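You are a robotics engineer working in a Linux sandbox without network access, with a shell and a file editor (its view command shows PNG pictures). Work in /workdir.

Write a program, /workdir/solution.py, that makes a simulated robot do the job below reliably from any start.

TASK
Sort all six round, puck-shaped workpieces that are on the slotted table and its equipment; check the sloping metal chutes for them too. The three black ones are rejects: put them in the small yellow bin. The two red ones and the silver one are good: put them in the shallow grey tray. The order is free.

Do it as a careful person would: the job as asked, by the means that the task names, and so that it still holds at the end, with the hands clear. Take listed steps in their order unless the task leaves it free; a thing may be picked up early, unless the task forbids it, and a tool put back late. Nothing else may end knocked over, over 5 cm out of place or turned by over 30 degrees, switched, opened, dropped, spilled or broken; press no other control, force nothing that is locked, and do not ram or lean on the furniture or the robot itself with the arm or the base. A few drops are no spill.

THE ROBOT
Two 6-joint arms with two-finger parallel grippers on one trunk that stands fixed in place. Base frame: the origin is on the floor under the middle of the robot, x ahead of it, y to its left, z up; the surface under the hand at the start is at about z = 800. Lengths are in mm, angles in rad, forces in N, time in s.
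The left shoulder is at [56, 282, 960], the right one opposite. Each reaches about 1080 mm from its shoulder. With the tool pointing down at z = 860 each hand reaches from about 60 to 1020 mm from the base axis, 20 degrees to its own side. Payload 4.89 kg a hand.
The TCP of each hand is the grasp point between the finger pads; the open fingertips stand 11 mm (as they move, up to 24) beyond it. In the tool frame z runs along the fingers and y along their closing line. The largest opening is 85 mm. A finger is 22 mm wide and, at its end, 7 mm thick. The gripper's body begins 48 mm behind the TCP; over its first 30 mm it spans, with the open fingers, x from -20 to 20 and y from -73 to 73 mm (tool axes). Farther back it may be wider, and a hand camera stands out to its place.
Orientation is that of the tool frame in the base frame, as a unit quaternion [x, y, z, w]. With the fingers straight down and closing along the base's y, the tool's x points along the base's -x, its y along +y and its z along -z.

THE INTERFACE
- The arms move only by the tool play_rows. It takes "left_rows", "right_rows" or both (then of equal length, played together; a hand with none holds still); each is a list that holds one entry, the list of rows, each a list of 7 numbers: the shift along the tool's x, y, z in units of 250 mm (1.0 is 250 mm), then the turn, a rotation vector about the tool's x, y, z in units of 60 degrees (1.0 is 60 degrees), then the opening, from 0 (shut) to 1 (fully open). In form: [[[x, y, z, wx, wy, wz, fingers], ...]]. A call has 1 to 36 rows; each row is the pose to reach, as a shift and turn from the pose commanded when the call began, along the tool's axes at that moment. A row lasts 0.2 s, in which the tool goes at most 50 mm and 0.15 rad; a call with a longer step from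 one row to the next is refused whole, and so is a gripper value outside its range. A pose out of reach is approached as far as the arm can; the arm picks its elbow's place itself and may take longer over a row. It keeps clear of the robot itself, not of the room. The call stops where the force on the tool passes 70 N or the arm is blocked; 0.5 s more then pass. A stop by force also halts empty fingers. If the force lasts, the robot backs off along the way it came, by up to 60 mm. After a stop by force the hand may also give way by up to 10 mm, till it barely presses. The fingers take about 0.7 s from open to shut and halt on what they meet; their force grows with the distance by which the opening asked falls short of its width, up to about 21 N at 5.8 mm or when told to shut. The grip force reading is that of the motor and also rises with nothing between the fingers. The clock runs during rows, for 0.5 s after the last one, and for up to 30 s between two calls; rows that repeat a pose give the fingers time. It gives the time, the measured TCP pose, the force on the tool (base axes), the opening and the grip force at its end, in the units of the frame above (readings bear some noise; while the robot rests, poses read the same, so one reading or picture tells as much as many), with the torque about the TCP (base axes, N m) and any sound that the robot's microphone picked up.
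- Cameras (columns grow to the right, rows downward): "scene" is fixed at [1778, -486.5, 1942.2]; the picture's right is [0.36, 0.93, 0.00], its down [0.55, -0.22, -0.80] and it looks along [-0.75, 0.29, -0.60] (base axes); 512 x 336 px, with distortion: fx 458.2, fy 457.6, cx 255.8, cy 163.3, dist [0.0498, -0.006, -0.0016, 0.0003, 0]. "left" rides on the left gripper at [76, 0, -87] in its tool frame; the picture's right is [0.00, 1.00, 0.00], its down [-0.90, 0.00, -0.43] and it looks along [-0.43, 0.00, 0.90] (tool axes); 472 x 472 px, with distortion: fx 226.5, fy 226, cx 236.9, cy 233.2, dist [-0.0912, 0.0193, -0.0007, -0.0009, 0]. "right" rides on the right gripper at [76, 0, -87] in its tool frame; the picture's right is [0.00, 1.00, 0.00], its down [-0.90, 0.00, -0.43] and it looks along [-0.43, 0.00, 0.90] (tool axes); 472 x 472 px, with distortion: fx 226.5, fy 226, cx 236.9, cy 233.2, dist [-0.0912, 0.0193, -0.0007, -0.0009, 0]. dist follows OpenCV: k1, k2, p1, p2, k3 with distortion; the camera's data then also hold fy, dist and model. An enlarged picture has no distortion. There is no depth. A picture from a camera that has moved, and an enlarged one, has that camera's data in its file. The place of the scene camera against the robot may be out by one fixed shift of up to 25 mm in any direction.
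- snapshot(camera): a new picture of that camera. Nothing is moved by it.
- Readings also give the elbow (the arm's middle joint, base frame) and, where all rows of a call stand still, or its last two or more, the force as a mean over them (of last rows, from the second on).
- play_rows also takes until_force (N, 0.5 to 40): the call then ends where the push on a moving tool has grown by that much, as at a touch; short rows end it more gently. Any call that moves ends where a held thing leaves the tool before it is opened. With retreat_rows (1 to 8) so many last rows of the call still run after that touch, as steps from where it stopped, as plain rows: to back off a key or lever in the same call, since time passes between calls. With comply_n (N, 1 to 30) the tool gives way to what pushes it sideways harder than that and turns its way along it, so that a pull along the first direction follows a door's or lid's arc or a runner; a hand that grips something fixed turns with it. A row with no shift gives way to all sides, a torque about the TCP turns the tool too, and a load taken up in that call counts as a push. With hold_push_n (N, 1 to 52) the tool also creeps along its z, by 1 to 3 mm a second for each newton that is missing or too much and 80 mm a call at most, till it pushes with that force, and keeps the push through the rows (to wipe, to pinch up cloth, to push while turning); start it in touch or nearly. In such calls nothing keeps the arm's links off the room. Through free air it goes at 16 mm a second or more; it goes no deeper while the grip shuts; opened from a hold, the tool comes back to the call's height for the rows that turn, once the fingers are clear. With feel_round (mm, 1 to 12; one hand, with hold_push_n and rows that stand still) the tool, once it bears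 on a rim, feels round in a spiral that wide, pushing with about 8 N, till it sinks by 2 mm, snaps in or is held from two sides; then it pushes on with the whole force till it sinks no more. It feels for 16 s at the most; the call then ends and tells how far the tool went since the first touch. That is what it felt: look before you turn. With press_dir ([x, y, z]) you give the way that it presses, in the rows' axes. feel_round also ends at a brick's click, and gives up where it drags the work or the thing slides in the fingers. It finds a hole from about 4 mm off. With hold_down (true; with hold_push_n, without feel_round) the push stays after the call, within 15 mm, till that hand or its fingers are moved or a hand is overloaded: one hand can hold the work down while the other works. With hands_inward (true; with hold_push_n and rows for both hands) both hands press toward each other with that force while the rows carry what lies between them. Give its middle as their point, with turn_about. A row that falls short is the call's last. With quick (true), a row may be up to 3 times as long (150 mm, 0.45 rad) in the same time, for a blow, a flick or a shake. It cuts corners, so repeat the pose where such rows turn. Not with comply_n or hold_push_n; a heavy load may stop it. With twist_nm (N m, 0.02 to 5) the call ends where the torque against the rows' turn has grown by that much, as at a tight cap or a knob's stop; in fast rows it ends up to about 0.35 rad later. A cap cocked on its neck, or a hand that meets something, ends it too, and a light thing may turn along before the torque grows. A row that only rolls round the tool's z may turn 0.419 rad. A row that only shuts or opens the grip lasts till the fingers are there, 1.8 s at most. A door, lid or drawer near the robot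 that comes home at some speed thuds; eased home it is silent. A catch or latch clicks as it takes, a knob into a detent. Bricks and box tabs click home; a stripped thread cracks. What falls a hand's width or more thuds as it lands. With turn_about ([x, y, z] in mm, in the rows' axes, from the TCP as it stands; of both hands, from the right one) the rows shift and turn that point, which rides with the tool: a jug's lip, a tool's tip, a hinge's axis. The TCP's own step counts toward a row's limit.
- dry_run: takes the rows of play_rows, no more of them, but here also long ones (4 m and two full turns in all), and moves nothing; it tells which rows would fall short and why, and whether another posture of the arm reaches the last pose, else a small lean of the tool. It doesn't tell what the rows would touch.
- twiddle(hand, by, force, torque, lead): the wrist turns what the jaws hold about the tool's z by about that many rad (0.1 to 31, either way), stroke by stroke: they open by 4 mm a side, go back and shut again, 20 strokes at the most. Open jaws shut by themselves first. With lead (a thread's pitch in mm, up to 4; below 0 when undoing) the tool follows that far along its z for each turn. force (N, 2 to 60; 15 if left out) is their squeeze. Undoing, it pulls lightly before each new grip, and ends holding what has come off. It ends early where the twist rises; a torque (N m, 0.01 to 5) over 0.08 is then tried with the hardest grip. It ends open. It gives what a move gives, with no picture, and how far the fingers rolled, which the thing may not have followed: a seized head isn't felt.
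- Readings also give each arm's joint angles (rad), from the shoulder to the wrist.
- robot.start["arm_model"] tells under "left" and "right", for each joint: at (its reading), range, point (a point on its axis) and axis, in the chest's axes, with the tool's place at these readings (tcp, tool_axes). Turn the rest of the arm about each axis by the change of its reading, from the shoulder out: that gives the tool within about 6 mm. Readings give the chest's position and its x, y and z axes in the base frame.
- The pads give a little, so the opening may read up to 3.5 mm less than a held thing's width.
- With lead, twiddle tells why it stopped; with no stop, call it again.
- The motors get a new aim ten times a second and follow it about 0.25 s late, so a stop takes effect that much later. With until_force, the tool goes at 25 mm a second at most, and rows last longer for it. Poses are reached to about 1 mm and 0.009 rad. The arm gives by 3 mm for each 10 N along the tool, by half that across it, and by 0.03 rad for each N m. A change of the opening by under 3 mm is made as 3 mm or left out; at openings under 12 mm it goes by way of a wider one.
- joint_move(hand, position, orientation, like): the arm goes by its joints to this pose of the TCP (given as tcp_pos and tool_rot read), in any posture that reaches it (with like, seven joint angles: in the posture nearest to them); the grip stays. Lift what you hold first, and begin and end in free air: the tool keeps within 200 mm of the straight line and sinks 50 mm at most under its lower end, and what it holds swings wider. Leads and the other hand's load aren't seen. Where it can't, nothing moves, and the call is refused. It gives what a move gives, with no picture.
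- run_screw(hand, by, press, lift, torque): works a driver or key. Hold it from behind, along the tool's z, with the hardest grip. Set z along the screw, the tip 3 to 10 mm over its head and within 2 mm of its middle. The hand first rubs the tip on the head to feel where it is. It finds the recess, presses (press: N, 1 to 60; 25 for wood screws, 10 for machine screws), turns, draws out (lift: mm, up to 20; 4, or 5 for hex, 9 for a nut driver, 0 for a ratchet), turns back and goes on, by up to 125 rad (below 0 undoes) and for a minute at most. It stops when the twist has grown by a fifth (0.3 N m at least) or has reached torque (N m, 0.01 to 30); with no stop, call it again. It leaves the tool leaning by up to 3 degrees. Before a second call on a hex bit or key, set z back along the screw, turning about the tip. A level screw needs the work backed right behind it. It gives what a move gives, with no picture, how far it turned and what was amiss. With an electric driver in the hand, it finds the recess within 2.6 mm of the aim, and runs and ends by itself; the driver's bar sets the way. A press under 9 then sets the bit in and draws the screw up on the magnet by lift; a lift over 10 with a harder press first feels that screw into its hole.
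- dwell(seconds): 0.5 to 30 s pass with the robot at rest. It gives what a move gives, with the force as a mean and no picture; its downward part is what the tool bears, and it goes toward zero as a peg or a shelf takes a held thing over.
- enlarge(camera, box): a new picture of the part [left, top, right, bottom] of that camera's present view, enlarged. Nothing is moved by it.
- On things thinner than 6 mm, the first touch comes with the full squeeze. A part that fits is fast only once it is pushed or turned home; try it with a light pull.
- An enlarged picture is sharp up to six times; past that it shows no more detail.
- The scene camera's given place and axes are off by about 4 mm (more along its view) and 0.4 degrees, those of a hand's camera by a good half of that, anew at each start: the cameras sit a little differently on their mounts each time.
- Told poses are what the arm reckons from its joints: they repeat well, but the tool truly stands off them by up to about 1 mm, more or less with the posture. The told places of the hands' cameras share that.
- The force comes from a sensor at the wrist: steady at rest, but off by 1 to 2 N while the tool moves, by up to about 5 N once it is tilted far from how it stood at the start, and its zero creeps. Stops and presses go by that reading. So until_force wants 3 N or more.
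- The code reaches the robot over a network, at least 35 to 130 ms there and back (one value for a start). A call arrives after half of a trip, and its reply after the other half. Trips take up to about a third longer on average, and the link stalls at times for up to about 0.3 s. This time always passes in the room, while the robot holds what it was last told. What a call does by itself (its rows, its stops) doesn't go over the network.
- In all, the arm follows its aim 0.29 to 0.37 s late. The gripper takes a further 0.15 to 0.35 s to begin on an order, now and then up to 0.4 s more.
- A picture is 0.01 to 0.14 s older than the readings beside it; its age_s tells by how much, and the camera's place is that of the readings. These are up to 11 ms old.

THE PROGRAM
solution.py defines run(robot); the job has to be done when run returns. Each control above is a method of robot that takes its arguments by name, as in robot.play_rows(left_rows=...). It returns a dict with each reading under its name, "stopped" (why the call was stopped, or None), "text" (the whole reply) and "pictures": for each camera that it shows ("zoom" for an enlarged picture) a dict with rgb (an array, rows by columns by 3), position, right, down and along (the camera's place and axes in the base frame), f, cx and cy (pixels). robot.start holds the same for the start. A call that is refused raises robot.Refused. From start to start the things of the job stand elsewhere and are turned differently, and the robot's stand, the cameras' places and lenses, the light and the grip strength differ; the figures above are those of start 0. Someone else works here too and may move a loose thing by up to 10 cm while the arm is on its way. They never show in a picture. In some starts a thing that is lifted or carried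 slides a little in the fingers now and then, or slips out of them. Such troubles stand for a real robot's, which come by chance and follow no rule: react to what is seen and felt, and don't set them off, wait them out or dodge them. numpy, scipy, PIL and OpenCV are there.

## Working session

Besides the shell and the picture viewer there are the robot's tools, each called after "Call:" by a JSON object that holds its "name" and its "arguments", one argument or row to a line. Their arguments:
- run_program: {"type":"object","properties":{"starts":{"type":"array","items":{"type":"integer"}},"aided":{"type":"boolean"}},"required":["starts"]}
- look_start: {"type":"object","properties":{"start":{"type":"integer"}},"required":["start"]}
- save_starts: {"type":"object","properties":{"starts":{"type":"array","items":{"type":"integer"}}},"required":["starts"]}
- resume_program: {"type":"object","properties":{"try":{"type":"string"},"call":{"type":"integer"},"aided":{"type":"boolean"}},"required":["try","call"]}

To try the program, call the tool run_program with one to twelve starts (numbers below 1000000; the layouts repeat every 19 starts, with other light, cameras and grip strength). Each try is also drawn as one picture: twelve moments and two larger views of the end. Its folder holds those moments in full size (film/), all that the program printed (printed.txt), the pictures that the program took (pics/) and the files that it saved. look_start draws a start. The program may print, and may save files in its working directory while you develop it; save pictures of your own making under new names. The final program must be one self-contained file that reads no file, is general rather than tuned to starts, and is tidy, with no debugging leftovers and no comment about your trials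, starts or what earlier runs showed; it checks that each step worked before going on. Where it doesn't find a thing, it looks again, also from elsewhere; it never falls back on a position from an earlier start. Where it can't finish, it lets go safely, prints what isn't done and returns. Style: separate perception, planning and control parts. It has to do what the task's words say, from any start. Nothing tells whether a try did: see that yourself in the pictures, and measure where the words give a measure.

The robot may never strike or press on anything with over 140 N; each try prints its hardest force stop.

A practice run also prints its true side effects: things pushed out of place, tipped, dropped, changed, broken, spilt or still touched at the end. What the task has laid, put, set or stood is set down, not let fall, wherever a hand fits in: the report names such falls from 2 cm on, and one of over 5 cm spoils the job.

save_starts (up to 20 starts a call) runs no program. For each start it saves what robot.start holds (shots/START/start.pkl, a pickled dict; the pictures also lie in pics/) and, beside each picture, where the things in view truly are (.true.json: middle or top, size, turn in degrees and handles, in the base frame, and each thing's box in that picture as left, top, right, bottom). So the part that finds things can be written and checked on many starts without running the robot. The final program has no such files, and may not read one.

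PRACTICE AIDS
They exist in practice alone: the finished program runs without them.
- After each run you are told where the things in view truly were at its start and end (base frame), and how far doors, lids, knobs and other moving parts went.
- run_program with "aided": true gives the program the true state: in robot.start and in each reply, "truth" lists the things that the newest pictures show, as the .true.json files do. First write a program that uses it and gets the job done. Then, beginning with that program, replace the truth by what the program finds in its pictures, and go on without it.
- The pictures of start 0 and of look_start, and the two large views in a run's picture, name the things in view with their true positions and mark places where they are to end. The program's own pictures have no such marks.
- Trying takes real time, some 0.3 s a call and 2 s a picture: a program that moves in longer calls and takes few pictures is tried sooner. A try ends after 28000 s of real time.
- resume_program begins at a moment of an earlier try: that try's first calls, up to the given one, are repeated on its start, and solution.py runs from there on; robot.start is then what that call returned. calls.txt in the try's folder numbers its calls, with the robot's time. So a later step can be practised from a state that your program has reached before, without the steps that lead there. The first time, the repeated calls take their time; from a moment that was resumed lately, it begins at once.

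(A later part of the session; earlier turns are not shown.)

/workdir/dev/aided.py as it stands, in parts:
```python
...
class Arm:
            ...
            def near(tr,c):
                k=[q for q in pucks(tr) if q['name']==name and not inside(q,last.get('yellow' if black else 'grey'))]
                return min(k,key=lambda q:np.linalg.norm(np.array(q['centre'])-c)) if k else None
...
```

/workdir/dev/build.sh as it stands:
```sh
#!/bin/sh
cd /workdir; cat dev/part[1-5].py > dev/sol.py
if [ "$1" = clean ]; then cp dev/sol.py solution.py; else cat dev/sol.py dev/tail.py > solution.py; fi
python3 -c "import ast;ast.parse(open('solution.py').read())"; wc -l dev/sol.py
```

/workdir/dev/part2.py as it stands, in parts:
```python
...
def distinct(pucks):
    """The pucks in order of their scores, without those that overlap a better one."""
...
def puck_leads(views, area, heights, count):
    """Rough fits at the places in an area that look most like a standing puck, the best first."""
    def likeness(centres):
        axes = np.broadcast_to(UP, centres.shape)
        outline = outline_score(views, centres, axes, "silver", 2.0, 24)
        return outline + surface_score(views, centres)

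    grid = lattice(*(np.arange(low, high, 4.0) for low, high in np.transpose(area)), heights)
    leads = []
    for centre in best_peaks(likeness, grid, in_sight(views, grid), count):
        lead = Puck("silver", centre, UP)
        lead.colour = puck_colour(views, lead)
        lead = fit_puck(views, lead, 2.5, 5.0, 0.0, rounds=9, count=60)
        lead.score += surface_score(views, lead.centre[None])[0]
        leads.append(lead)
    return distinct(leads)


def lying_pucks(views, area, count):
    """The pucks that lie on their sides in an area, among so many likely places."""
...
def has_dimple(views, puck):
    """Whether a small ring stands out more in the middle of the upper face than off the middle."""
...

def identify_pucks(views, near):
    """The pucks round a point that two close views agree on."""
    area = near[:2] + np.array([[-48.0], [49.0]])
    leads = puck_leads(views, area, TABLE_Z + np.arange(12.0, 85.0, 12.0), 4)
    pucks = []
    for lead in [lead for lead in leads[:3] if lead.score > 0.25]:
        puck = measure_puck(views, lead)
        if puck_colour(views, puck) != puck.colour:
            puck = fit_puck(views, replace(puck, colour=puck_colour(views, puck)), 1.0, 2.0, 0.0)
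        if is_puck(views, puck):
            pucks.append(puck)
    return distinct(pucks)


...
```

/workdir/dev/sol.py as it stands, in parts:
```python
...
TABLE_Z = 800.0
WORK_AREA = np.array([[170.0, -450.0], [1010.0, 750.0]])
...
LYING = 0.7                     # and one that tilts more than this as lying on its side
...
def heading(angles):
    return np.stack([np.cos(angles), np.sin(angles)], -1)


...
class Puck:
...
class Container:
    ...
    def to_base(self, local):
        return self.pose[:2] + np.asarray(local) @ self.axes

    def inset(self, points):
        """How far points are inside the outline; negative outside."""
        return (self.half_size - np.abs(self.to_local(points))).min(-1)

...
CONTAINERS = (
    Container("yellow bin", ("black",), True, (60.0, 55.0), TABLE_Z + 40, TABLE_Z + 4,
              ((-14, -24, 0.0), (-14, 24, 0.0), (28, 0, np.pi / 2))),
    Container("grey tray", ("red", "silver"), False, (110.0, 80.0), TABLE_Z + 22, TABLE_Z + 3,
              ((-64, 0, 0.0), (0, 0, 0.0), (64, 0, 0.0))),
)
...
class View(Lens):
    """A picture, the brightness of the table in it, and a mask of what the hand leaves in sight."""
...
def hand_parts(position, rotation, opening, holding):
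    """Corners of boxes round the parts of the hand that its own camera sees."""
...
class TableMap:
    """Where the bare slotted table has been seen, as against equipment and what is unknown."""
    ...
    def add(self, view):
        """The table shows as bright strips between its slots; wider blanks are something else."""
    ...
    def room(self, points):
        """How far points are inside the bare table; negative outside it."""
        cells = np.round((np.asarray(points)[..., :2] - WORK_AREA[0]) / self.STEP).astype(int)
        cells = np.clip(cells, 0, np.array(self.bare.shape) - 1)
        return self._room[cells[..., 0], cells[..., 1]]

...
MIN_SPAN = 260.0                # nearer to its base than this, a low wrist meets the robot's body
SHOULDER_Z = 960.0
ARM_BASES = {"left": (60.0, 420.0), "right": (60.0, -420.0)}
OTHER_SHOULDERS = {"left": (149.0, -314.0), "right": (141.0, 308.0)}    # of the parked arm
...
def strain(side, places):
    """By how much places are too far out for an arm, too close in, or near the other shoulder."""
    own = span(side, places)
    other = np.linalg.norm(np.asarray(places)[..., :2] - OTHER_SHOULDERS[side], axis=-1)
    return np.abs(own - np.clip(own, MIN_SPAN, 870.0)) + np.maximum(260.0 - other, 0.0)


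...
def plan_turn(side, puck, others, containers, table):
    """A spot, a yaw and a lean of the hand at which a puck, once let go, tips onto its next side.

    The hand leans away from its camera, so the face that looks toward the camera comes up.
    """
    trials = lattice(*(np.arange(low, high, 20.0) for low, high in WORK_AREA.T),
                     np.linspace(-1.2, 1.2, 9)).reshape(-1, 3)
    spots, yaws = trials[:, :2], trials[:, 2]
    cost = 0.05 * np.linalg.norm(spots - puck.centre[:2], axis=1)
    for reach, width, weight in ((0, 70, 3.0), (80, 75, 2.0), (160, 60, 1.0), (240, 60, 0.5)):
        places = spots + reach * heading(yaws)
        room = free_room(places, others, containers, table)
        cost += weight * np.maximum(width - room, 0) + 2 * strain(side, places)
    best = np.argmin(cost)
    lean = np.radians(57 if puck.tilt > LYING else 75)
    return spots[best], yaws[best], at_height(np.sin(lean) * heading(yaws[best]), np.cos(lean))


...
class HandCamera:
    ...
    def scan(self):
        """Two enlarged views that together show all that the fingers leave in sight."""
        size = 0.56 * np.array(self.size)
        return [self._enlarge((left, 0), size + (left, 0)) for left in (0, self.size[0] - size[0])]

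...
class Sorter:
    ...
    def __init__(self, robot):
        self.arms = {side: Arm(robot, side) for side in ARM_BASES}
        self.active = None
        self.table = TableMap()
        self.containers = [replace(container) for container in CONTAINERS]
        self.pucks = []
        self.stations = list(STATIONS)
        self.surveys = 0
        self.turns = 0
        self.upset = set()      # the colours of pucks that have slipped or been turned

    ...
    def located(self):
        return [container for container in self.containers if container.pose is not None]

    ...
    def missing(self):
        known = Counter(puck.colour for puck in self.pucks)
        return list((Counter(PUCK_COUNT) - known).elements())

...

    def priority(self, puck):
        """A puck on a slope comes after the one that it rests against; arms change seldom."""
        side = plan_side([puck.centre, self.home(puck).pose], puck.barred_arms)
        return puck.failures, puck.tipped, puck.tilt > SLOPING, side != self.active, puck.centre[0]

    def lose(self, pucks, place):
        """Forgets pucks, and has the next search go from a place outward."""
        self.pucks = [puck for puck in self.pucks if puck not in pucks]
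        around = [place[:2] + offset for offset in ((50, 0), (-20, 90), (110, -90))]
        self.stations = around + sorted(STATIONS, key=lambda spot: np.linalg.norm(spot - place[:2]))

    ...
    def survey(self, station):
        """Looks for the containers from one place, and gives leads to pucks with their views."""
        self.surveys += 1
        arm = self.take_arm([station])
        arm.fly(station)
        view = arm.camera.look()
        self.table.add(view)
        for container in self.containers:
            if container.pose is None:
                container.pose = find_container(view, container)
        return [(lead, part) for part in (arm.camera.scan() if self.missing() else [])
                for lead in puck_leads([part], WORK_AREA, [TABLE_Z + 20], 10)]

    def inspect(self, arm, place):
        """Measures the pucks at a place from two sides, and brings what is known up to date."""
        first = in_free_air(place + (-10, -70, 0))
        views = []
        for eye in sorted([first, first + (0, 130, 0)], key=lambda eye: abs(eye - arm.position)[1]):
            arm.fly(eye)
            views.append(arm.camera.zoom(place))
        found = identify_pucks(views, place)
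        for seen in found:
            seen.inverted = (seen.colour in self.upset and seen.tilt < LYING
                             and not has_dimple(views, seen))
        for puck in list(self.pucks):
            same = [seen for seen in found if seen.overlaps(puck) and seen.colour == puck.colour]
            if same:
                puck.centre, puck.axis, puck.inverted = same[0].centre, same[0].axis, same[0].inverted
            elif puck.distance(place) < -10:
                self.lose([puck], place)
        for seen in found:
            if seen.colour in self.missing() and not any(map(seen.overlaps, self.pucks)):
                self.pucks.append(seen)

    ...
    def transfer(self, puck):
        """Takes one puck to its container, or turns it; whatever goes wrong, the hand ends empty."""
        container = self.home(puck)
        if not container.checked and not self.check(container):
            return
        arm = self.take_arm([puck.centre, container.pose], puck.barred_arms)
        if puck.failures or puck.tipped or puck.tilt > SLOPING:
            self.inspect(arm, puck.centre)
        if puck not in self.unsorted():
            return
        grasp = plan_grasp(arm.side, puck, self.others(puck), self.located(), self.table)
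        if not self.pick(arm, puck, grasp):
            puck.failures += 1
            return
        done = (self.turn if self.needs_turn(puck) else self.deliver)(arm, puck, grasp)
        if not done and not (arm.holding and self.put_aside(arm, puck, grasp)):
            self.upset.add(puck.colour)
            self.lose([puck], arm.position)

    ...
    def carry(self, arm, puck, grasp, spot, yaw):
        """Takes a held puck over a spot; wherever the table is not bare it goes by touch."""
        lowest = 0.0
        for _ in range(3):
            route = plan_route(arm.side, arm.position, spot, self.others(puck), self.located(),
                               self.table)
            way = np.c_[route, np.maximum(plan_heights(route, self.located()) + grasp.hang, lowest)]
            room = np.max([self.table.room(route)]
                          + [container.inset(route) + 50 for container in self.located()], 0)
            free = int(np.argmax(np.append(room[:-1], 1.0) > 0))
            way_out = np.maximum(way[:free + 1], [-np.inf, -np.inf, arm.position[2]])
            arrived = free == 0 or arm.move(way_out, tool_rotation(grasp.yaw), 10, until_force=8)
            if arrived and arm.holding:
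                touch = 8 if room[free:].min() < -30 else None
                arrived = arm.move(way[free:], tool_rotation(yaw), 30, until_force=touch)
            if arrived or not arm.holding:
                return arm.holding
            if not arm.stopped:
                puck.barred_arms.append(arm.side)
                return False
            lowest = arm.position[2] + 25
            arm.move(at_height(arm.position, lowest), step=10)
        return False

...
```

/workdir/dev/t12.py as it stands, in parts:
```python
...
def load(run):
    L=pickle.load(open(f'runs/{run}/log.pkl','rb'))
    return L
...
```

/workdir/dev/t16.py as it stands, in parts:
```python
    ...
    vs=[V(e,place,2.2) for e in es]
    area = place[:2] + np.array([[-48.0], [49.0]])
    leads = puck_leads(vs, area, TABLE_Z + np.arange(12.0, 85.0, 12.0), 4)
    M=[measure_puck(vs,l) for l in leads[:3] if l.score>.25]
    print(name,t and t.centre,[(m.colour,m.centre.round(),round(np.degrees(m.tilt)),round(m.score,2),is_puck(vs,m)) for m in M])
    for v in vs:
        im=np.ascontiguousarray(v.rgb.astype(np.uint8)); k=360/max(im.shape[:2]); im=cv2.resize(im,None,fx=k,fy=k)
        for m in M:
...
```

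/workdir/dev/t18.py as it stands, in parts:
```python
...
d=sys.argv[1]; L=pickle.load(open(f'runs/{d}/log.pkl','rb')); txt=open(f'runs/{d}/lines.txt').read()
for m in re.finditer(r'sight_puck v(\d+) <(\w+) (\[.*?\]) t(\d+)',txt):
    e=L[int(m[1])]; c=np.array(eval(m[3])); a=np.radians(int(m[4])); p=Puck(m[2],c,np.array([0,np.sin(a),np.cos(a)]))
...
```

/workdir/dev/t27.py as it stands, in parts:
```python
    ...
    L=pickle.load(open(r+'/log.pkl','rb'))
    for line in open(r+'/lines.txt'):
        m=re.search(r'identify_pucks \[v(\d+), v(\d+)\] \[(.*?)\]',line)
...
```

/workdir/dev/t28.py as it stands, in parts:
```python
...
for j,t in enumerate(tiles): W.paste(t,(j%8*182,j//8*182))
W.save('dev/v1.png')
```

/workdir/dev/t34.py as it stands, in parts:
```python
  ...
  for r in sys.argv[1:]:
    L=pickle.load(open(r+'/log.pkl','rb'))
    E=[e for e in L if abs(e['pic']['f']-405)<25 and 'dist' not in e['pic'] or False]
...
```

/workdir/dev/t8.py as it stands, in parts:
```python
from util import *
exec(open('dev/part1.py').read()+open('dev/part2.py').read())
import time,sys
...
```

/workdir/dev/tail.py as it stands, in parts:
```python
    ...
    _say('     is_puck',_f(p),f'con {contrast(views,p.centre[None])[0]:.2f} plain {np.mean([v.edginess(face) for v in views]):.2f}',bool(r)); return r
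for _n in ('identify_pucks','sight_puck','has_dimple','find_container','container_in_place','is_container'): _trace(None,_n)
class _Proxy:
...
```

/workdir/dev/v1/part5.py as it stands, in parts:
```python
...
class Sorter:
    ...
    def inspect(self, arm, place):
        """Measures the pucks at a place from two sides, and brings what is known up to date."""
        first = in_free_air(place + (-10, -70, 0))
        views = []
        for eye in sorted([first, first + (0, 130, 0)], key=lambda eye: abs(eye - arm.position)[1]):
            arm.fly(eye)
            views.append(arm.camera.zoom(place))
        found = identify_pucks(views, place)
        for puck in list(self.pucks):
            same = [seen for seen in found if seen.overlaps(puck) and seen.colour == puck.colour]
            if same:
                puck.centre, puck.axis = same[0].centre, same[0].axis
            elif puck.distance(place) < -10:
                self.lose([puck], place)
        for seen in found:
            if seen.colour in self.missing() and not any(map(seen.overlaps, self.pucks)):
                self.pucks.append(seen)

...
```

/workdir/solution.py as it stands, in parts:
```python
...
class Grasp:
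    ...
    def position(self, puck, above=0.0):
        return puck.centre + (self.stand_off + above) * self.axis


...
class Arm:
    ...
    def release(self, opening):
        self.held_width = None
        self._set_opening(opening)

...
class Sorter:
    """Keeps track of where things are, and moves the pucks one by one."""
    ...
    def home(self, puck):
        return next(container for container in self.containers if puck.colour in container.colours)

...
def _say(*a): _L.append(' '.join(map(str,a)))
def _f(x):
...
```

```bash
cd /workdir; python3 - <<'E'
def sub(f,a,b):
    s=open(f).read(); assert s.count(a)==1,(f,a,s.count(a)); open(f,'w').write(s.replace(a,b))
f='dev/part2.py'
sub(f,'''def identify_pucks(views, near):
    """The pucks round a point that two close views agree on."""
    area = near[:2] + np.array([[-48.0], [49.0]])
''','''def standing_pucks(views, area):
    """The pucks that stand in a small area, on the level or on a slope, by two close views."""
''')
f='dev/part5.py'
sub(f,'''        return [(lead, part) for part in (arm.camera.scan() if self.missing() else [])
                for lead in puck_leads([part], WORK_AREA, [TABLE_Z + 20], 10)]
''','''        leads = []
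        for part in arm.camera.scan() if self.missing() else []:
            standing = puck_leads([part], WORK_AREA, [TABLE_Z + 20], 10)
            leads += [(lead, part) for lead in standing + self.find_lying([part], WORK_AREA)]
        return leads

    def find_lying(self, views, area):
        """Pucks that have fallen on their sides, on the bare table or in a container."""
        return [puck for puck in (lying_pucks(views, area, 5) if self.upset else [])
                if puck.colour in self.upset and self.openness(puck.centre) > -15]
''')
sub(f,'''        found = identify_pucks(views, place)
        for seen in found:
            seen.inverted = (seen.colour in self.upset and seen.tilt < LYING
                             and not has_dimple(views, seen))
''','''        area = place[:2] + np.array([[-48.0], [49.0]])
        found = standing_pucks(views, area)
        for seen in found:
            seen.inverted = seen.colour in self.upset and not has_dimple(views, seen)
        found = distinct(found + self.find_lying(views, area))
''')
sub(f,'''                puck.centre, puck.axis, puck.inverted = same[0].centre, same[0].axis, same[0].inverted
''','''                puck.centre, puck.axis = same[0].centre, same[0].axis
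                puck.inverted = same[0].inverted
''')
sub(f,'''    def priority(self''','''    def openness(self, places):
        """How far places are inside the bare table or the surroundings of a container."""
        return np.max([self.table.room(places)]
                      + [container.inset(places) + 50 for container in self.located()], 0)

    def priority(self''')
sub(f,'''            room = np.max([self.table.room(route)]
                          + [container.inset(route) + 50 for container in self.located()], 0)
''','''            room = self.openness(route)
''')
sub(f,'''        self.pucks = [puck for puck in self.pucks if puck not in pucks]
''','''        self.pucks = [puck for puck in self.pucks if puck not in pucks]
        self.upset |= {puck.colour for puck in pucks}
''')
sub(f,'''            self.upset.add(puck.colour)
            self.lose''','''            self.lose''')
sub(f,"# the colours of pucks that have slipped or been turned","# the colours of pucks that were lost, and so may have tipped")
sub(f,'''        self.upset.add(puck.colour)
        spot''','''        spot''')
sub(f,'"""Takes one puck to its container, or turns it; whatever goes wrong, the hand ends empty."""','"""Delivers or turns one puck; whatever goes wrong, the hand ends empty."""')
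f='dev/part4.py'
sub(f,'''        cost += weight * np.maximum(width - room, 0) + 2 * strain(side, places)
''','''        cost += weight * np.maximum(width - room, 0) + 2 * strain(side, places)
        cost += np.maximum(places[:, 0] - EQUIPMENT_X, 0)
''')
sub(f,'SHOULDER_Z = 960.0\n','EQUIPMENT_X = 500.0             # beyond this, a low forearm may meet tall things\nSHOULDER_Z = 960.0\n')
sub('dev/tail.py',"('identify_pucks',","('standing_pucks','lying_pucks',")
E
sh dev/build.sh; cat > dev/t36.py <<'E'
"""plan_turn on logged tables with only the containers left"""
import pickle,sys,re,numpy as np
sys.path.insert(0,'dev')
from sol import *
def mk(e): return View(e['pic'],e['white'],hand_parts(e['p'],e['R'],e['w'],e['holding']))
ims=[]
for r in sys.argv[1:]:
    L=pickle.load(open('runs/'+r+'/log.pkl','rb')); T=TableMap()
    for e in [e for e in L if 'dist' in e['pic'] and not e['holding']][:3]: T.add(mk(e))
    C=[replace(c) for c in CONTAINERS]; txt=open('runs/'+r+'/lines.txt').read()
    for c in C: c.pose=np.array(eval(re.findall(c.name+r' (\[.*?\])',txt)[-1]))/[1,1,57.3]
    im=np.dstack([(T._room>0)*120+60]*3).astype(np.uint8).copy(); px=lambda p:tuple(((np.asarray(p)[:2]-WORK_AREA[0])/2)[::-1].astype(int).tolist())
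    for c in C: cv2.polylines(im,[np.array([px(q) for q in c.to_base(np.array([[1,1],[1,-1],[-1,-1],[-1,1]])*c.half_size)])],True,(255,255,0),2)
    for side,col in (('left',(255,0,0)),('right',(0,255,0))):
        s,y,a=plan_turn(side,Puck('red',np.array([400,100,820.]),np.array([1.,0,0])),[],C,T)
        cv2.circle(im,px(s),10,col,2); cv2.line(im,px(s),px(s+240*heading(y)),col,2)
    ims.append(cv2.resize(im,None,fx=.6,fy=.6))
while len(ims)%4: ims.append(ims[0]*0)
cv2.imwrite('dev/v1.png',np.vstack([np.hstack(ims[i:i+4]) for i in range(0,len(ims),4)])[...,::-1])
E
python3 dev/t36.py 021_start22 021_start26 021_start34 021_start48 019_start59 013_start28 013_start56 011_start13 011_start24 011_start6 009_start0 010_start8 015_start36 014_start35 014_start50 017_start55
```

```text
1315 dev/sol.py
```

View /workdir/dev/v1.png

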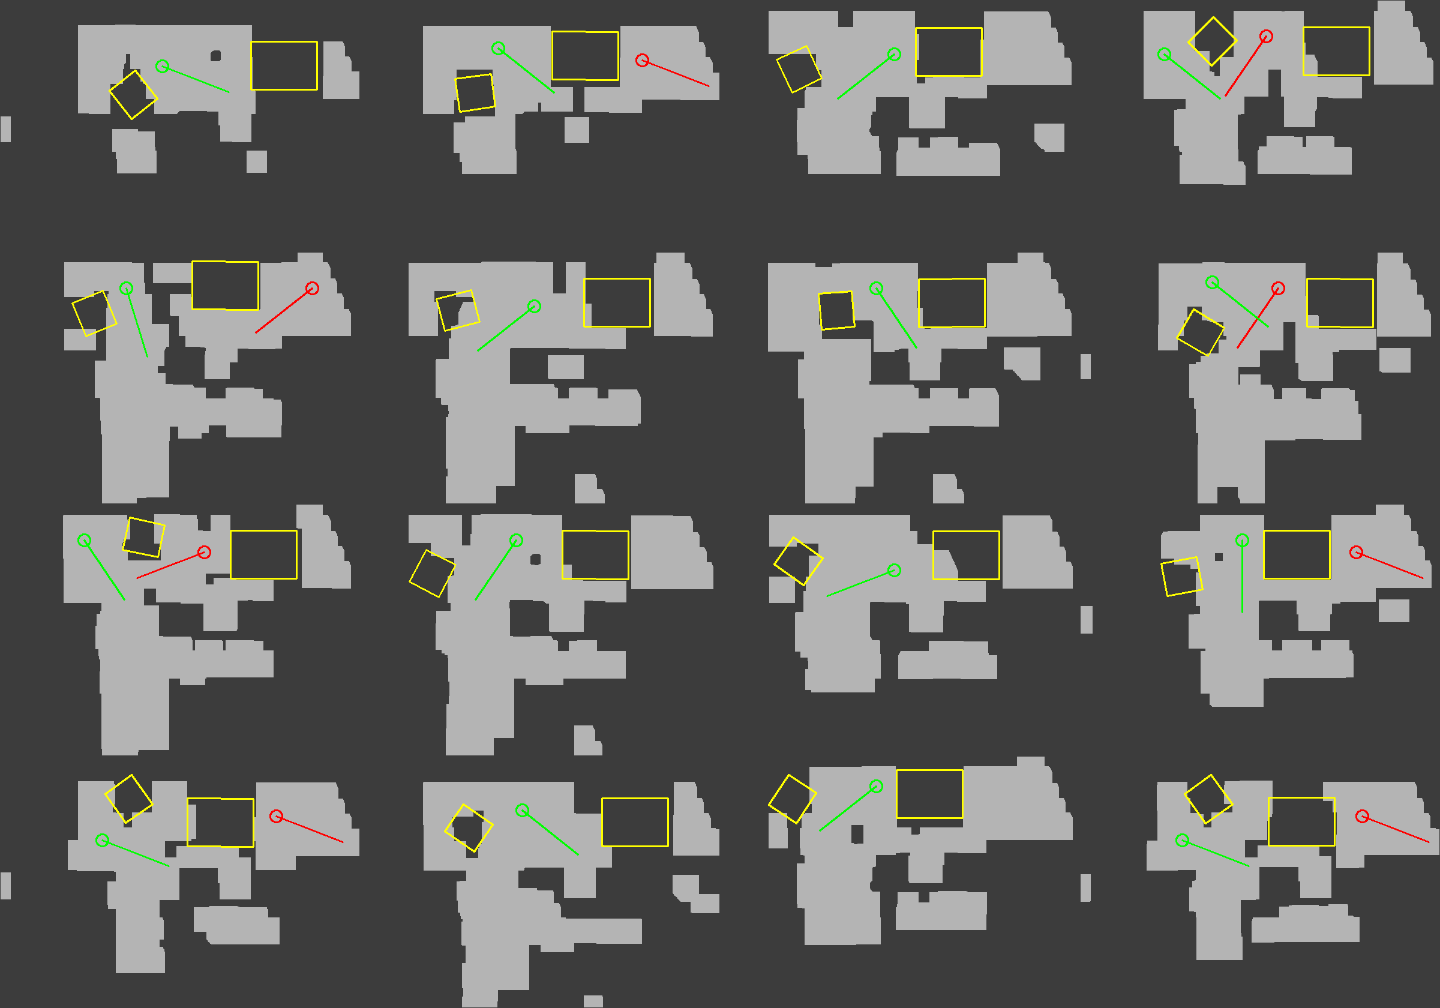

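```bash
cd /workdir; cat > dev/exp_drop.py <<'E'


_carry=Sorter.carry; _dropped=set(); _rng=None
def _bad_carry(S,arm,puck,grasp,spot,yaw):
    global _rng
    if _rng is None: _rng=np.random.default_rng(int(abs(arm.position[0])*10))
    box=S.home(puck)
    if puck.colour not in _dropped and box.inset(spot)>0:
        _dropped.add(puck.colour)
        line=np.linspace(arm.position[:2],spot,400); k=np.argmax(box.inset(line)>_rng.choice([-9,-5,6,10]))
        if _carry(S,arm,puck,grasp,line[k],yaw):
            _say('DROP at',_f(arm.position),'inset',_f(float(box.inset(line[k])))); arm.release(60)
        return False
    return _carry(S,arm,puck,grasp,spot,yaw)
Sorter.carry=_bad_carry
E
sh dev/build.sh; cat dev/exp_drop.py >> solution.py
```

```text
1315 dev/sol.py
```

Call:
{"name": "run_program", "arguments": {
  "starts": [35,36,43,50],
  "aided": true
}}

```text
start 35: the program ran to its end; ended at 674 s after 325 calls; force stops 0; side effects: none; picture: runs/022_start35/film.png
truly, at the start (base frame, mm): black workpiece middle [343.0, 283.0, 811.0], turned -97.0 degrees; yellow reject tray middle [410.0, -87.0, 820.0], turned 55.0 degrees; black workpiece middle [872.0, -181.0, 843.0], turned -90.0 degrees; black workpiece middle [872.0, -223.0, 852.0], turned -90.0 degrees; red workpiece middle [414.0, 67.0, 812.0], turned 0.0 degrees; grey stock tray top [390.0, 466.0, 803.0], turned -90.0 degrees; red workpiece middle [470.0, 145.0, 812.0], turned -165.0 degrees; silver workpiece middle [328.0, 128.0, 812.0], turned -46.0 degrees; near arm forearm middle [608.0, -337.0, 950.0], turned to 48.0 degrees (shut -30.0, open 60.0); near arm upper link middle [665.0, -347.0, 957.0], turned to 0.0 degrees (shut -12.0, open 40.0); near arm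 wrist middle [538.0, -337.0, 866.0], turned to 2.0 degrees (shut -60.0, open 70.0); near arm turret middle [676.0, -334.0, 871.0], turned to 0.0 degrees (shut -110.0, open 12.0); steel pallet two middle [600.0, 408.0, 810.0], turned -90.0 degrees; near arm right jaw middle [500.0, -319.0, 818.0], slid to -0.0 (shut -4.0, open 17.0); near arm left jaw middle [500.0, -355.0, 818.0], slid to -0.0 (shut -4.0, open 17.0); grey stock tray middle [390.0, 466.0, 811.0], turned -90.0 degrees
truly, at the end (base frame, mm): black workpiece middle [424.0, -112.0, 815.0], turned -131.0 degrees; yellow reject tray middle [410.0, -87.0, 820.0], turned 55.0 degrees; black workpiece middle [427.0, -64.0, 815.0], turned 145.0 degrees; black workpiece middle [384.0, -85.0, 815.0], turned -125.0 degrees; red workpiece middle [391.0, 468.0, 816.0], turned 92.0 degrees; grey stock tray top [390.0, 466.0, 803.0], turned -90.0 degrees; red workpiece middle [393.0, 532.0, 816.0], turned -165.0 degrees; silver workpiece middle [393.0, 403.0, 816.0], turned 121.0 degrees; grey stock tray middle [390.0, 466.0, 811.0], turned -90.0 degrees; near arm wrist middle [538.0, -337.0, 866.0], turned to 2.0 degrees (shut -60.0, open 70.0); near arm forearm middle [608.0, -337.0, 950.0], turned to 48.0 degrees (shut -30.0, open 60.0); near arm left jaw middle [500.0, -355.0, 818.0], slid to -0.0 (shut -4.0, open 17.0); steel pallet two middle [600.0, 408.0, 810.0], turned -90.0 degrees; near arm right jaw middle [500.0, -319.0, 818.0], slid to -0.0 (shut -4.0, open 17.0); red air valve middle [465.0, -369.0, 751.0], turned to 0.0 degrees (shut 0.0, open 90.0); near arm upper link middle [665.0, -347.0, 957.0], turned to 0.0 degrees (shut -12.0, open 40.0)
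truly, parts that move: near arm forearm turns from -30 (shut) to 60 (open) degrees: 48 at the start, 48 to 48 on the way, 48 at the end; near arm upper link turns from -12 (shut) to 40 (open) degrees: 0 at the start, 0 to 0 on the way, 0 at the end; near arm wrist turns from -60 (shut) to 70 (open) degrees: 2 at the start, 2 to 2 on the way, 2 at the end; near arm turret turns from -110 (shut) to 12 (open) degrees: 0 at the start, 0 to 0 on the way, 0 at the end; near arm right jaw slides from -4 (shut) to 17 (open) mm: -0 at the start, -0 to -0 on the way, -0 at the end; near arm left jaw slides from -4 (shut) to 17 (open) mm: -0 at the start, -0 to -0 on the way, -0 at the end; red air valve turns from 0 (shut) to 90 (open) degrees: 0 at the start, 0 to 0 on the way, 0 at the end; far arm upper link turns from -12 (shut) to 40 (open) degrees: 0 at the start, 0 to 0 on the way, 0 at the end
All six workpieces are sorted.
calls 325 pics 88 cpu 111 surveys 6 inspects 18 picks 15 lost 3 turns 6 aside 0 short 0 slips 0

start 36: the program ran to its end; ended at 693 s after 314 calls; force stops 0; side effects: none; picture: runs/022_start36/film.png
truly, at the start (base frame, mm): black workpiece middle [479.0, 120.0, 811.0], turned -92.0 degrees; yellow reject tray middle [314.0, -20.0, 820.0], turned -145.0 degrees; black workpiece middle [872.0, -131.0, 843.0], turned -90.0 degrees; black workpiece middle [872.0, -173.0, 852.0], turned -90.0 degrees; red workpiece middle [389.0, 131.0, 812.0], turned 92.0 degrees; grey stock tray top [390.0, 290.0, 803.0], turned -90.0 degrees; red workpiece middle [512.0, 2.0, 812.0], turned -18.0 degrees; silver workpiece middle [495.0, -104.0, 812.0], turned -11.0 degrees; near arm forearm middle [608.0, -287.0, 950.0],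 turned to 48.0 degrees (shut -30.0, open 60.0); near arm upper link middle [665.0, -297.0, 957.0], turned to 0.0 degrees (shut -12.0, open 40.0); near arm wrist middle [538.0, -287.0, 866.0], turned to 2.0 degrees (shut -60.0, open 70.0); near arm turret middle [676.0, -284.0, 871.0], turned to 0.0 degrees (shut -110.0, open 12.0); near arm right jaw middle [500.0, -269.0, 818.0], slid to -0.0 (shut -4.0, open 17.0); near arm left jaw middle [500.0, -305.0, 818.0], slid to -0.0 (shut -4.0, open 17.0); steel pallet three middle [600.0, 210.0, 810.0], turned -90.0 degrees; steel pallet two middle [600.0, 458.0, 810.0], turned -90.0 degrees
truly, at the end (base frame, mm): black workpiece middle [287.0, -9.0, 815.0], turned -107.0 degrees; yellow reject tray middle [314.0, -20.0, 820.0], turned -145.0 degrees; black workpiece middle [316.0, -50.0, 815.0], turned 24.0 degrees; black workpiece middle [332.0, 8.0, 815.0], turned -25.0 degrees; red workpiece middle [393.0, 222.0, 816.0], turned -81.0 degrees; grey stock tray top [390.0, 290.0, 803.0], turned -90.0 degrees; red workpiece middle [390.0, 352.0, 816.0], turned -18.0 degrees; silver workpiece middle [391.0, 288.0, 816.0], turned 82.0 degrees; steel pallet two middle [600.0, 458.0, 810.0], turned -90.0 degrees; near arm wrist middle [538.0, -287.0, 866.0], turned to 2.0 degrees (shut -60.0, open 70.0); near arm forearm middle [608.0, -287.0, 950.0], turned to 48.0 degrees (shut -30.0, open 60.0); near arm left jaw middle [500.0, -305.0, 818.0], slid to -0.0 (shut -4.0, open 17.0); near arm right jaw middle [500.0, -269.0, 818.0], slid to -0.0 (shut -4.0, open 17.0); grey stock tray middle [390.0, 290.0, 811.0], turned -90.0 degrees; red air valve middle [465.0, -319.0, 751.0], turned to 0.0 degrees (shut 0.0, open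 90.0); near arm upper link middle [665.0, -297.0, 957.0], turned to 0.0 degrees (shut -12.0, open 40.0)
truly, parts that move: near arm forearm turns from -30 (shut) to 60 (open) degrees: 48 at the start, 48 to 48 on the way, 48 at the end; near arm upper link turns from -12 (shut) to 40 (open) degrees: 0 at the start, 0 to 0 on the way, 0 at the end; near arm wrist turns from -60 (shut) to 70 (open) degrees: 2 at the start, 2 to 2 on the way, 2 at the end; near arm turret turns from -110 (shut) to 12 (open) degrees: 0 at the start, 0 to 0 on the way, 0 at the end; near arm right jaw slides from -4 (shut) to 17 (open) mm: -0 at the start, -0 to -0 on the way, -0 at the end; near arm left jaw slides from -4 (shut) to 17 (open) mm: -0 at the start, -0 to -0 on the way, -0 at the end; red air valve turns from 0 (shut) to 90 (open) degrees: 0 at the start, 0 to 0 on the way, 0 at the end; far arm upper link turns from -12 (shut) to 40 (open) degrees: 0 at the start, 0 to 0 on the way, 0 at the end
All six workpieces are sorted.
calls 314 pics 125 cpu 244 surveys 18 inspects 20 picks 10 lost 7 turns 1 aside 0 short 0 slips 0

start 43: the program ran to its end; ended at 2067 s after 911 calls; force stops 0; side effects: stock tray was pushed out of place; picture: runs/022_start43/film.png
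truly, at the start (base frame, mm): black workpiece middle [469.0, 49.0, 811.0], turned 152.0 degrees; yellow reject tray middle [282.0, 29.0, 820.0], turned -102.0 degrees; black workpiece middle [822.0, -180.0, 843.0], turned -90.0 degrees; black workpiece middle [822.0, -223.0, 852.0], turned -90.0 degrees; red workpiece middle [449.0, 247.0, 812.0], turned -148.0 degrees; grey stock tray top [340.0, 432.0, 803.0], turned -90.0 degrees; red workpiece middle [327.0, 250.0, 812.0], turned 138.0 degrees; silver workpiece middle [226.0, 230.0, 812.0], turned 102.0 degrees; steel pallet two middle [550.0, 408.0, 810.0], turned -90.0 degrees; near arm forearm middle [558.0, -337.0, 950.0], turned to 48.0 degrees (shut -30.0, open 60.0); near arm upper link middle [615.0, -347.0, 957.0], turned to 0.0 degrees (shut -12.0, open 40.0); steel pallet three middle [550.0, 160.0, 810.0], turned -90.0 degrees; near arm wrist middle [488.0, -337.0, 866.0], turned to 2.0 degrees (shut -60.0, open 70.0); grey stock tray middle [340.0, 432.0, 811.0], turned -90.0 degrees; near arm right jaw middle [450.0, -319.0, 818.0], slid to -0.0 (shut -4.0, open 17.0); near arm turret middle [626.0, -333.0, 871.0], turned to 0.0 degrees (shut -110.0, open 12.0)
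truly, at the end (base frame, mm): black workpiece middle [302.0, 9.0, 815.0], turned 141.0 degrees; yellow reject tray middle [280.0, 28.0, 820.0], turned -102.0 degrees; black workpiece middle [287.0, 55.0, 815.0], turned -179.0 degrees; black workpiece middle [250.0, -4.0, 815.0], turned -96.0 degrees; red workpiece middle [530.0, 310.0, 815.0], turned 129.0 degrees; grey stock tray top [675.0, 63.0, 818.0], turned 180.0 degrees; red workpiece middle [421.0, 230.0, 812.0], turned 80.0 degrees; silver workpiece middle [606.0, 22.0, 824.0], turned 51.0 degrees; near arm forearm middle [558.0, -337.0, 950.0], turned to 48.0 degrees (shut -30.0, open 60.0); near arm wrist middle [488.0, -337.0, 866.0], turned to 2.0 degrees (shut -60.0, open 70.0); near arm left jaw middle [450.0, -355.0, 818.0], slid to -0.0 (shut -4.0, open 17.0); steel pallet two middle [550.0, 408.0, 810.0], turned -90.0 degrees; near arm right jaw middle [450.0, -319.0, 818.0], slid to -0.0 (shut -4.0, open 17.0); near arm upper link middle [615.0, -347.0, 957.0], turned to 0.0 degrees (shut -12.0, open 40.0); red air valve middle [415.0, -368.0, 751.0], turned to 0.0 degrees (shut 0.0, open 90.0); near arm turret middle [626.0, -333.0, 871.0], turned to 0.0 degrees (shut -110.0, open 12.0)
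truly, parts that move: near arm forearm turns from -30 (shut) to 60 (open) degrees: 48 at the start, 48 to 48 on the way, 48 at the end; near arm upper link turns from -12 (shut) to 40 (open) degrees: 0 at the start, 0 to 0 on the way, 0 at the end; near arm wrist turns from -60 (shut) to 70 (open) degrees: 2 at the start, 2 to 2 on the way, 2 at the end; near arm right jaw slides from -4 (shut) to 17 (open) mm: -0 at the start, -0 to -0 on the way, -0 at the end; near arm turret turns from -110 (shut) to 12 (open) degrees: 0 at the start, 0 to 0 on the way, 0 at the end; near arm left jaw slides from -4 (shut) to 17 (open) mm: -0 at the start, -0 to -0 on the way, -0 at the end; red air valve turns from 0 (shut) to 90 (open) degrees: 0 at the start, 0 to 0 on the way, 0 at the end; far arm upper link turns from -12 (shut) to 40 (open) degrees: 0 at the start, 0 to 0 on the way, 0 at the end
Not done: a silver workpiece is not in the grey tray; a red workpiece is not in the grey tray; a red workpiece is not in the grey tray.
calls 911 pics 372 cpu 799 surveys 45 inspects 95 picks 25 lost 9 turns 5 aside 7 short 0 slips 0

start 50: the program ran to its end; ended at 1293 s after 556 calls; force stops 0; side effects: none; picture: runs/022_start50/film.png
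truly, at the start (base frame, mm): black workpiece middle [442.0, 7.0, 811.0], turned -104.0 degrees; yellow reject tray middle [314.0, -208.0, 820.0], turned -34.0 degrees; black workpiece middle [822.0, -231.0, 843.0], turned -90.0 degrees; black workpiece middle [822.0, -273.0, 852.0], turned -90.0 degrees; red workpiece middle [445.0, 202.0, 812.0], turned -161.0 degrees; grey stock tray top [298.0, 250.0, 803.0], turned -90.0 degrees; red workpiece middle [449.0, -199.0, 812.0], turned 103.0 degrees; silver workpiece middle [312.0, 67.0, 812.0], turned -14.0 degrees; near arm upper link middle [615.0, -397.0, 957.0], turned to 0.0 degrees (shut -12.0, open 40.0); near arm forearm middle [558.0, -387.0, 950.0], turned to 48.0 degrees (shut -30.0, open 60.0); near arm turret middle [626.0, -384.0, 871.0], turned to 0.0 degrees (shut -110.0, open 12.0); near arm wrist middle [488.0, -387.0, 866.0], turned to 2.0 degrees (shut -60.0, open 70.0); steel pallet three middle [550.0, 110.0, 810.0], turned -90.0 degrees; steel pallet two middle [550.0, 358.0, 810.0], turned -90.0 degrees; near arm right jaw middle [450.0, -369.0, 818.0], slid to -0.0 (shut -4.0, open 17.0); near arm left jaw middle [450.0, -405.0, 818.0], slid to -0.0 (shut -4.0, open 17.0)
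truly, at the end (base frame, mm): black workpiece middle [291.0, -222.0, 815.0], turned -20.0 degrees; yellow reject tray middle [314.0, -208.0, 820.0], turned -34.0 degrees; black workpiece middle [345.0, -223.0, 815.0], turned -35.0 degrees; black workpiece middle [327.0, -183.0, 815.0], turned -18.0 degrees; red workpiece middle [299.0, 249.0, 816.0], turned 142.0 degrees; grey stock tray top [298.0, 250.0, 803.0], turned -90.0 degrees; red workpiece middle [297.0, 311.0, 816.0], turned 88.0 degrees; silver workpiece middle [300.0, 184.0, 816.0], turned 8.0 degrees; near arm forearm middle [558.0, -387.0, 950.0], turned to 48.0 degrees (shut -30.0, open 60.0); near arm wrist middle [488.0, -387.0, 866.0], turned to 2.0 degrees (shut -60.0, open 70.0); near arm left jaw middle [450.0, -405.0, 818.0], slid to -0.0 (shut -4.0, open 17.0); near arm right jaw middle [450.0, -369.0, 818.0], slid to -0.0 (shut -4.0, open 17.0); near arm upper link middle [615.0, -397.0, 957.0], turned to 0.0 degrees (shut -12.0, open 40.0); steel pallet two middle [550.0, 358.0, 810.0], turned -90.0 degrees; red air valve middle [415.0, -419.0, 751.0], turned to 0.0 degrees (shut 0.0, open 90.0); near arm turret middle [626.0, -384.0, 871.0], turned to 0.0 degrees (shut -110.0, open 12.0)
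truly, parts that move: near arm upper link turns from -12 (shut) to 40 (open) degrees: 0 at the start, 0 to 0 on the way, 0 at the end; near arm forearm turns from -30 (shut) to 60 (open) degrees: 48 at the start, 48 to 48 on the way, 48 at the end; near arm turret turns from -110 (shut) to 12 (open) degrees: 0 at the start, 0 to 0 on the way, 0 at the end; near arm wrist turns from -60 (shut) to 70 (open) degrees: 2 at the start, 2 to 2 on the way, 2 at the end; near arm right jaw slides from -4 (shut) to 17 (open) mm: -0 at the start, -0 to -0 on the way, -0 at the end; near arm left jaw slides from -4 (shut) to 17 (open) mm: -0 at the start, -0 to -0 on the way, -0 at the end; red air valve turns from 0 (shut) to 90 (open) degrees: 0 at the start, 0 to 0 on the way, 0 at the end; far arm upper link turns from -12 (shut) to 40 (open) degrees: 0 at the start, 0 to 0 on the way, 0 at the end
All six workpieces are sorted.
calls 556 pics 242 cpu 541 surveys 42 inspects 40 picks 16 lost 8 turns 4 aside 0 short 0 slips 0
```

```bash
cd /workdir; cat > dev/ev.sh <<'E'
#!/bin/sh
grep -n ">> turn\|plan_turn\|NOT SEEN\|SHORT\|>> lose\|TRUTH\|left the tool\|blocked\|set_down  = F\|>> pick\|pick  = F\|>> put_aside\|DROP\|check  = F\|in_place.*False" runs/$1/lines.txt | sed "s/, None)/)/g; s/'//g; s/(grey s, ([0-9-]*, [0-9-]*, 80[0-9]), None, [0-9.-]*),\? \?//g" | grep -v "TRUTH \[\]" | cut -c1-170
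E
dev/ev.sh 022_start43 | head -64
```

```text
4:      TRUTH [(black , (469, 49, 811), 0), (black , (822, -180, 843), 0), (black , (822, -223, 852), 30), (grey s, (340, 432, 811), 0, -90.0), (red wo, (327, 250, 812), 
62:>> pick  right <black [821.6, -180.3, 842.8] t0 s0.62> <yaw -88>
77:DROP at [336.2, -2.4, 897.6] inset -4.24
79:>> lose  [<black [821.2, -180.7, 842.8] t0 s0.62>] [336.3, -2.4, 897.6]
82:      TRUTH [(black , (387, -26, 811), 180), (yellow, (281, 29, 820), 0, -102.0)]
109:>> pick  left <silver [225.9, 231.4, 809.1] t0 s0.53> <yaw 0>
124:DROP at [270.6, 332.7, 880.8] inset 10.15
126:>> lose  [<silver [226.0, 230.6, 809.1] t0 s0.53>] [270.7, 332.7, 880.8]
129:      TRUTH [(silver, (305, 339, 826), 41)]
515:>> pick  left <red [326.3, 251.1, 812.2] t0 s0.70> <yaw 0>
529:DROP at [330.5, 329.6, 881.3] inset 6.12
531:>> lose  [<red [326.9, 250.5, 812.2] t0 s0.70>] [330.5, 329.5, 881.3]
534:      TRUTH [(red wo, (401, 499, 824), 90), (silver, (305, 339, 826), 39)]
565:>> pick  left <red [448.0, 248.0, 812.4] t0 s0.67> <yaw 0>
579:      TRUTH [(red wo, (338, 496, 865), 0)]
589:      TRUTH [(red wo, (338, 496, 816), 0), (silver, (305, 340, 826), 38)]
602:>> pick  left <black [468.4, 50.2, 811.0] t0 s0.62> <yaw 0>
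617:      TRUTH [(black , (302, 11, 879), 1)]
627:      TRUTH [(black , (302, 10, 815), 0)]
645:>> pick  right <black [821.2, -223.2, 852.8] t32 s0.52> <yaw -4>
660:      TRUTH [(black , (254, 20, 877), 3)]
670:      TRUTH [(black , (254, 19, 815), 0)]
688:>> pick  right <black [386.5, -25.9, 810.7] t0I s0.73> <yaw 0>
698:>> turn  right <black [386.9, -25.6, 810.7] t0I s0.73> <yaw 0>
699:   plan_turn  = [[290.0, -170.0], 0.60, [0.8, 0.5, 0.3]]
715:      TRUTH [(black , (283, -176, 820), 90)]
724:>> pick  right <black [281.9, -177.1, 821.0] t90 s0.73> <yaw 32>
734:>> turn  right <black [282.5, -176.1, 821.0] t90 s0.73> <yaw 32>
735:   plan_turn  = [[290.0, -170.0], 0.60, [0.7, 0.5, 0.5]]
751:      TRUTH [(black , (279, -177, 811), 0)]
763:>> pick  right <black [278.6, -176.6, 812.2] t0 s0.73> <yaw 0>
777:      TRUTH [(black , (288, 56, 877), 0)]
787:      TRUTH [(black , (288, 56, 815), 0)]
810:>> pick  left <red [399.8, 499.9, 821.0] t88 s0.68> <yaw -12>
818:   pick  = False
822:      TRUTH [(silver, (305, 340, 826), 37)]
832:>> lose  [<silver [742.2, -124.9, 821.0] t84 s0.44>] [742.2, -124.9, 821.0]
1455:>> pick  left <black [250.7, 12.3, 831.3] t0 s0.52> <yaw -12>
1465:   pick  = False
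1469:      TRUTH [(black , (250, -4, 815), 0), (black , (287, 55, 815), 0), (black , (302, 9, 815), 0), (yellow, (280, 28, 820), 0, -102.0)]
1495:>> pick  left <red [399.9, 500.0, 821.0] t88 s0.68> <yaw -12>
1503:   pick  = False
1507:      TRUTH [(red wo, (339, 496, 816), 0), (silver, (305, 341, 826), 37)]
1518:>> pick  left <red [399.9, 500.0, 821.0] t88 s0.68> <yaw 80>
1528:>> turn  left <red [400.0, 499.3, 821.0] t88 s0.68> <yaw 80>
1529:   plan_turn  = [[390.0, 250.0], -1.20, [0.3, -0.8, 0.5]]
1537:   set_down  = False
1539:>> put_aside  left <red [400.0, 499.3, 821.0] t88 s0.68> <yaw 80>
1545:>> lose  [<red [400.0, 499.3, 821.0] t88 s0.68>] [570.5, 259.8, 886.5]
1548:      TRUTH [(grey s, (473, 309, 835), 12, -172.0), (grey s, (474, 309, 828), None, -172.0), (red wo, (383, 312, 830), 88), (red wo, (418, 359, 830), 12), (silver, (
1574:>> pick  left <red [415.8, 359.7, 830.7] t0 s0.65> <yaw 0>
1588:      TRUTH [(grey s, (388, 373, 859), 13, 179.0), (grey s, (389, 374, 851), None, 179.0), (red wo, (300, 389, 855), 94), (red wo, (343, 430, 862), 12), (silver, (30
1589:   container_in_place v291 <grey tray [339.4, 432.9, -90.1]> = False
1590:>> put_aside  left <red [414.6, 359.3, 830.7] t0 s0.65> <yaw 0>
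1598:   set_down  = False
1606:   set_down  = False
1614:   set_down  = False
1619:>> lose  [<red [414.6, 359.3, 830.7] t0 s0.65>] [629.3, 139.2, 909.6]
1622:      TRUTH [(grey s, (676, 83, 820), None, -180.0), (grey s, (677, 82, 828), 7, -180.0), (red wo, (634, 136, 842), 7), (red wo, (764, 93, 833), 94), (silver, (591, 
1651:>> lose  [<red [337.7, 497.1, 817.8] t0 s0.67>, <silver [304.0, 341.2, 827.6] t39 s0.47>] [339.4, 432.9, 822.0]
1652:   check  = False
1813:>> pick  left <silver [591.6, 137.6, 845.6] t0 s0.51> <yaw -44>
1821:   pick  = False
1824:>> pick  left <red [633.8, 136.2, 842.3] t0 s0.62> <yaw 52>
```

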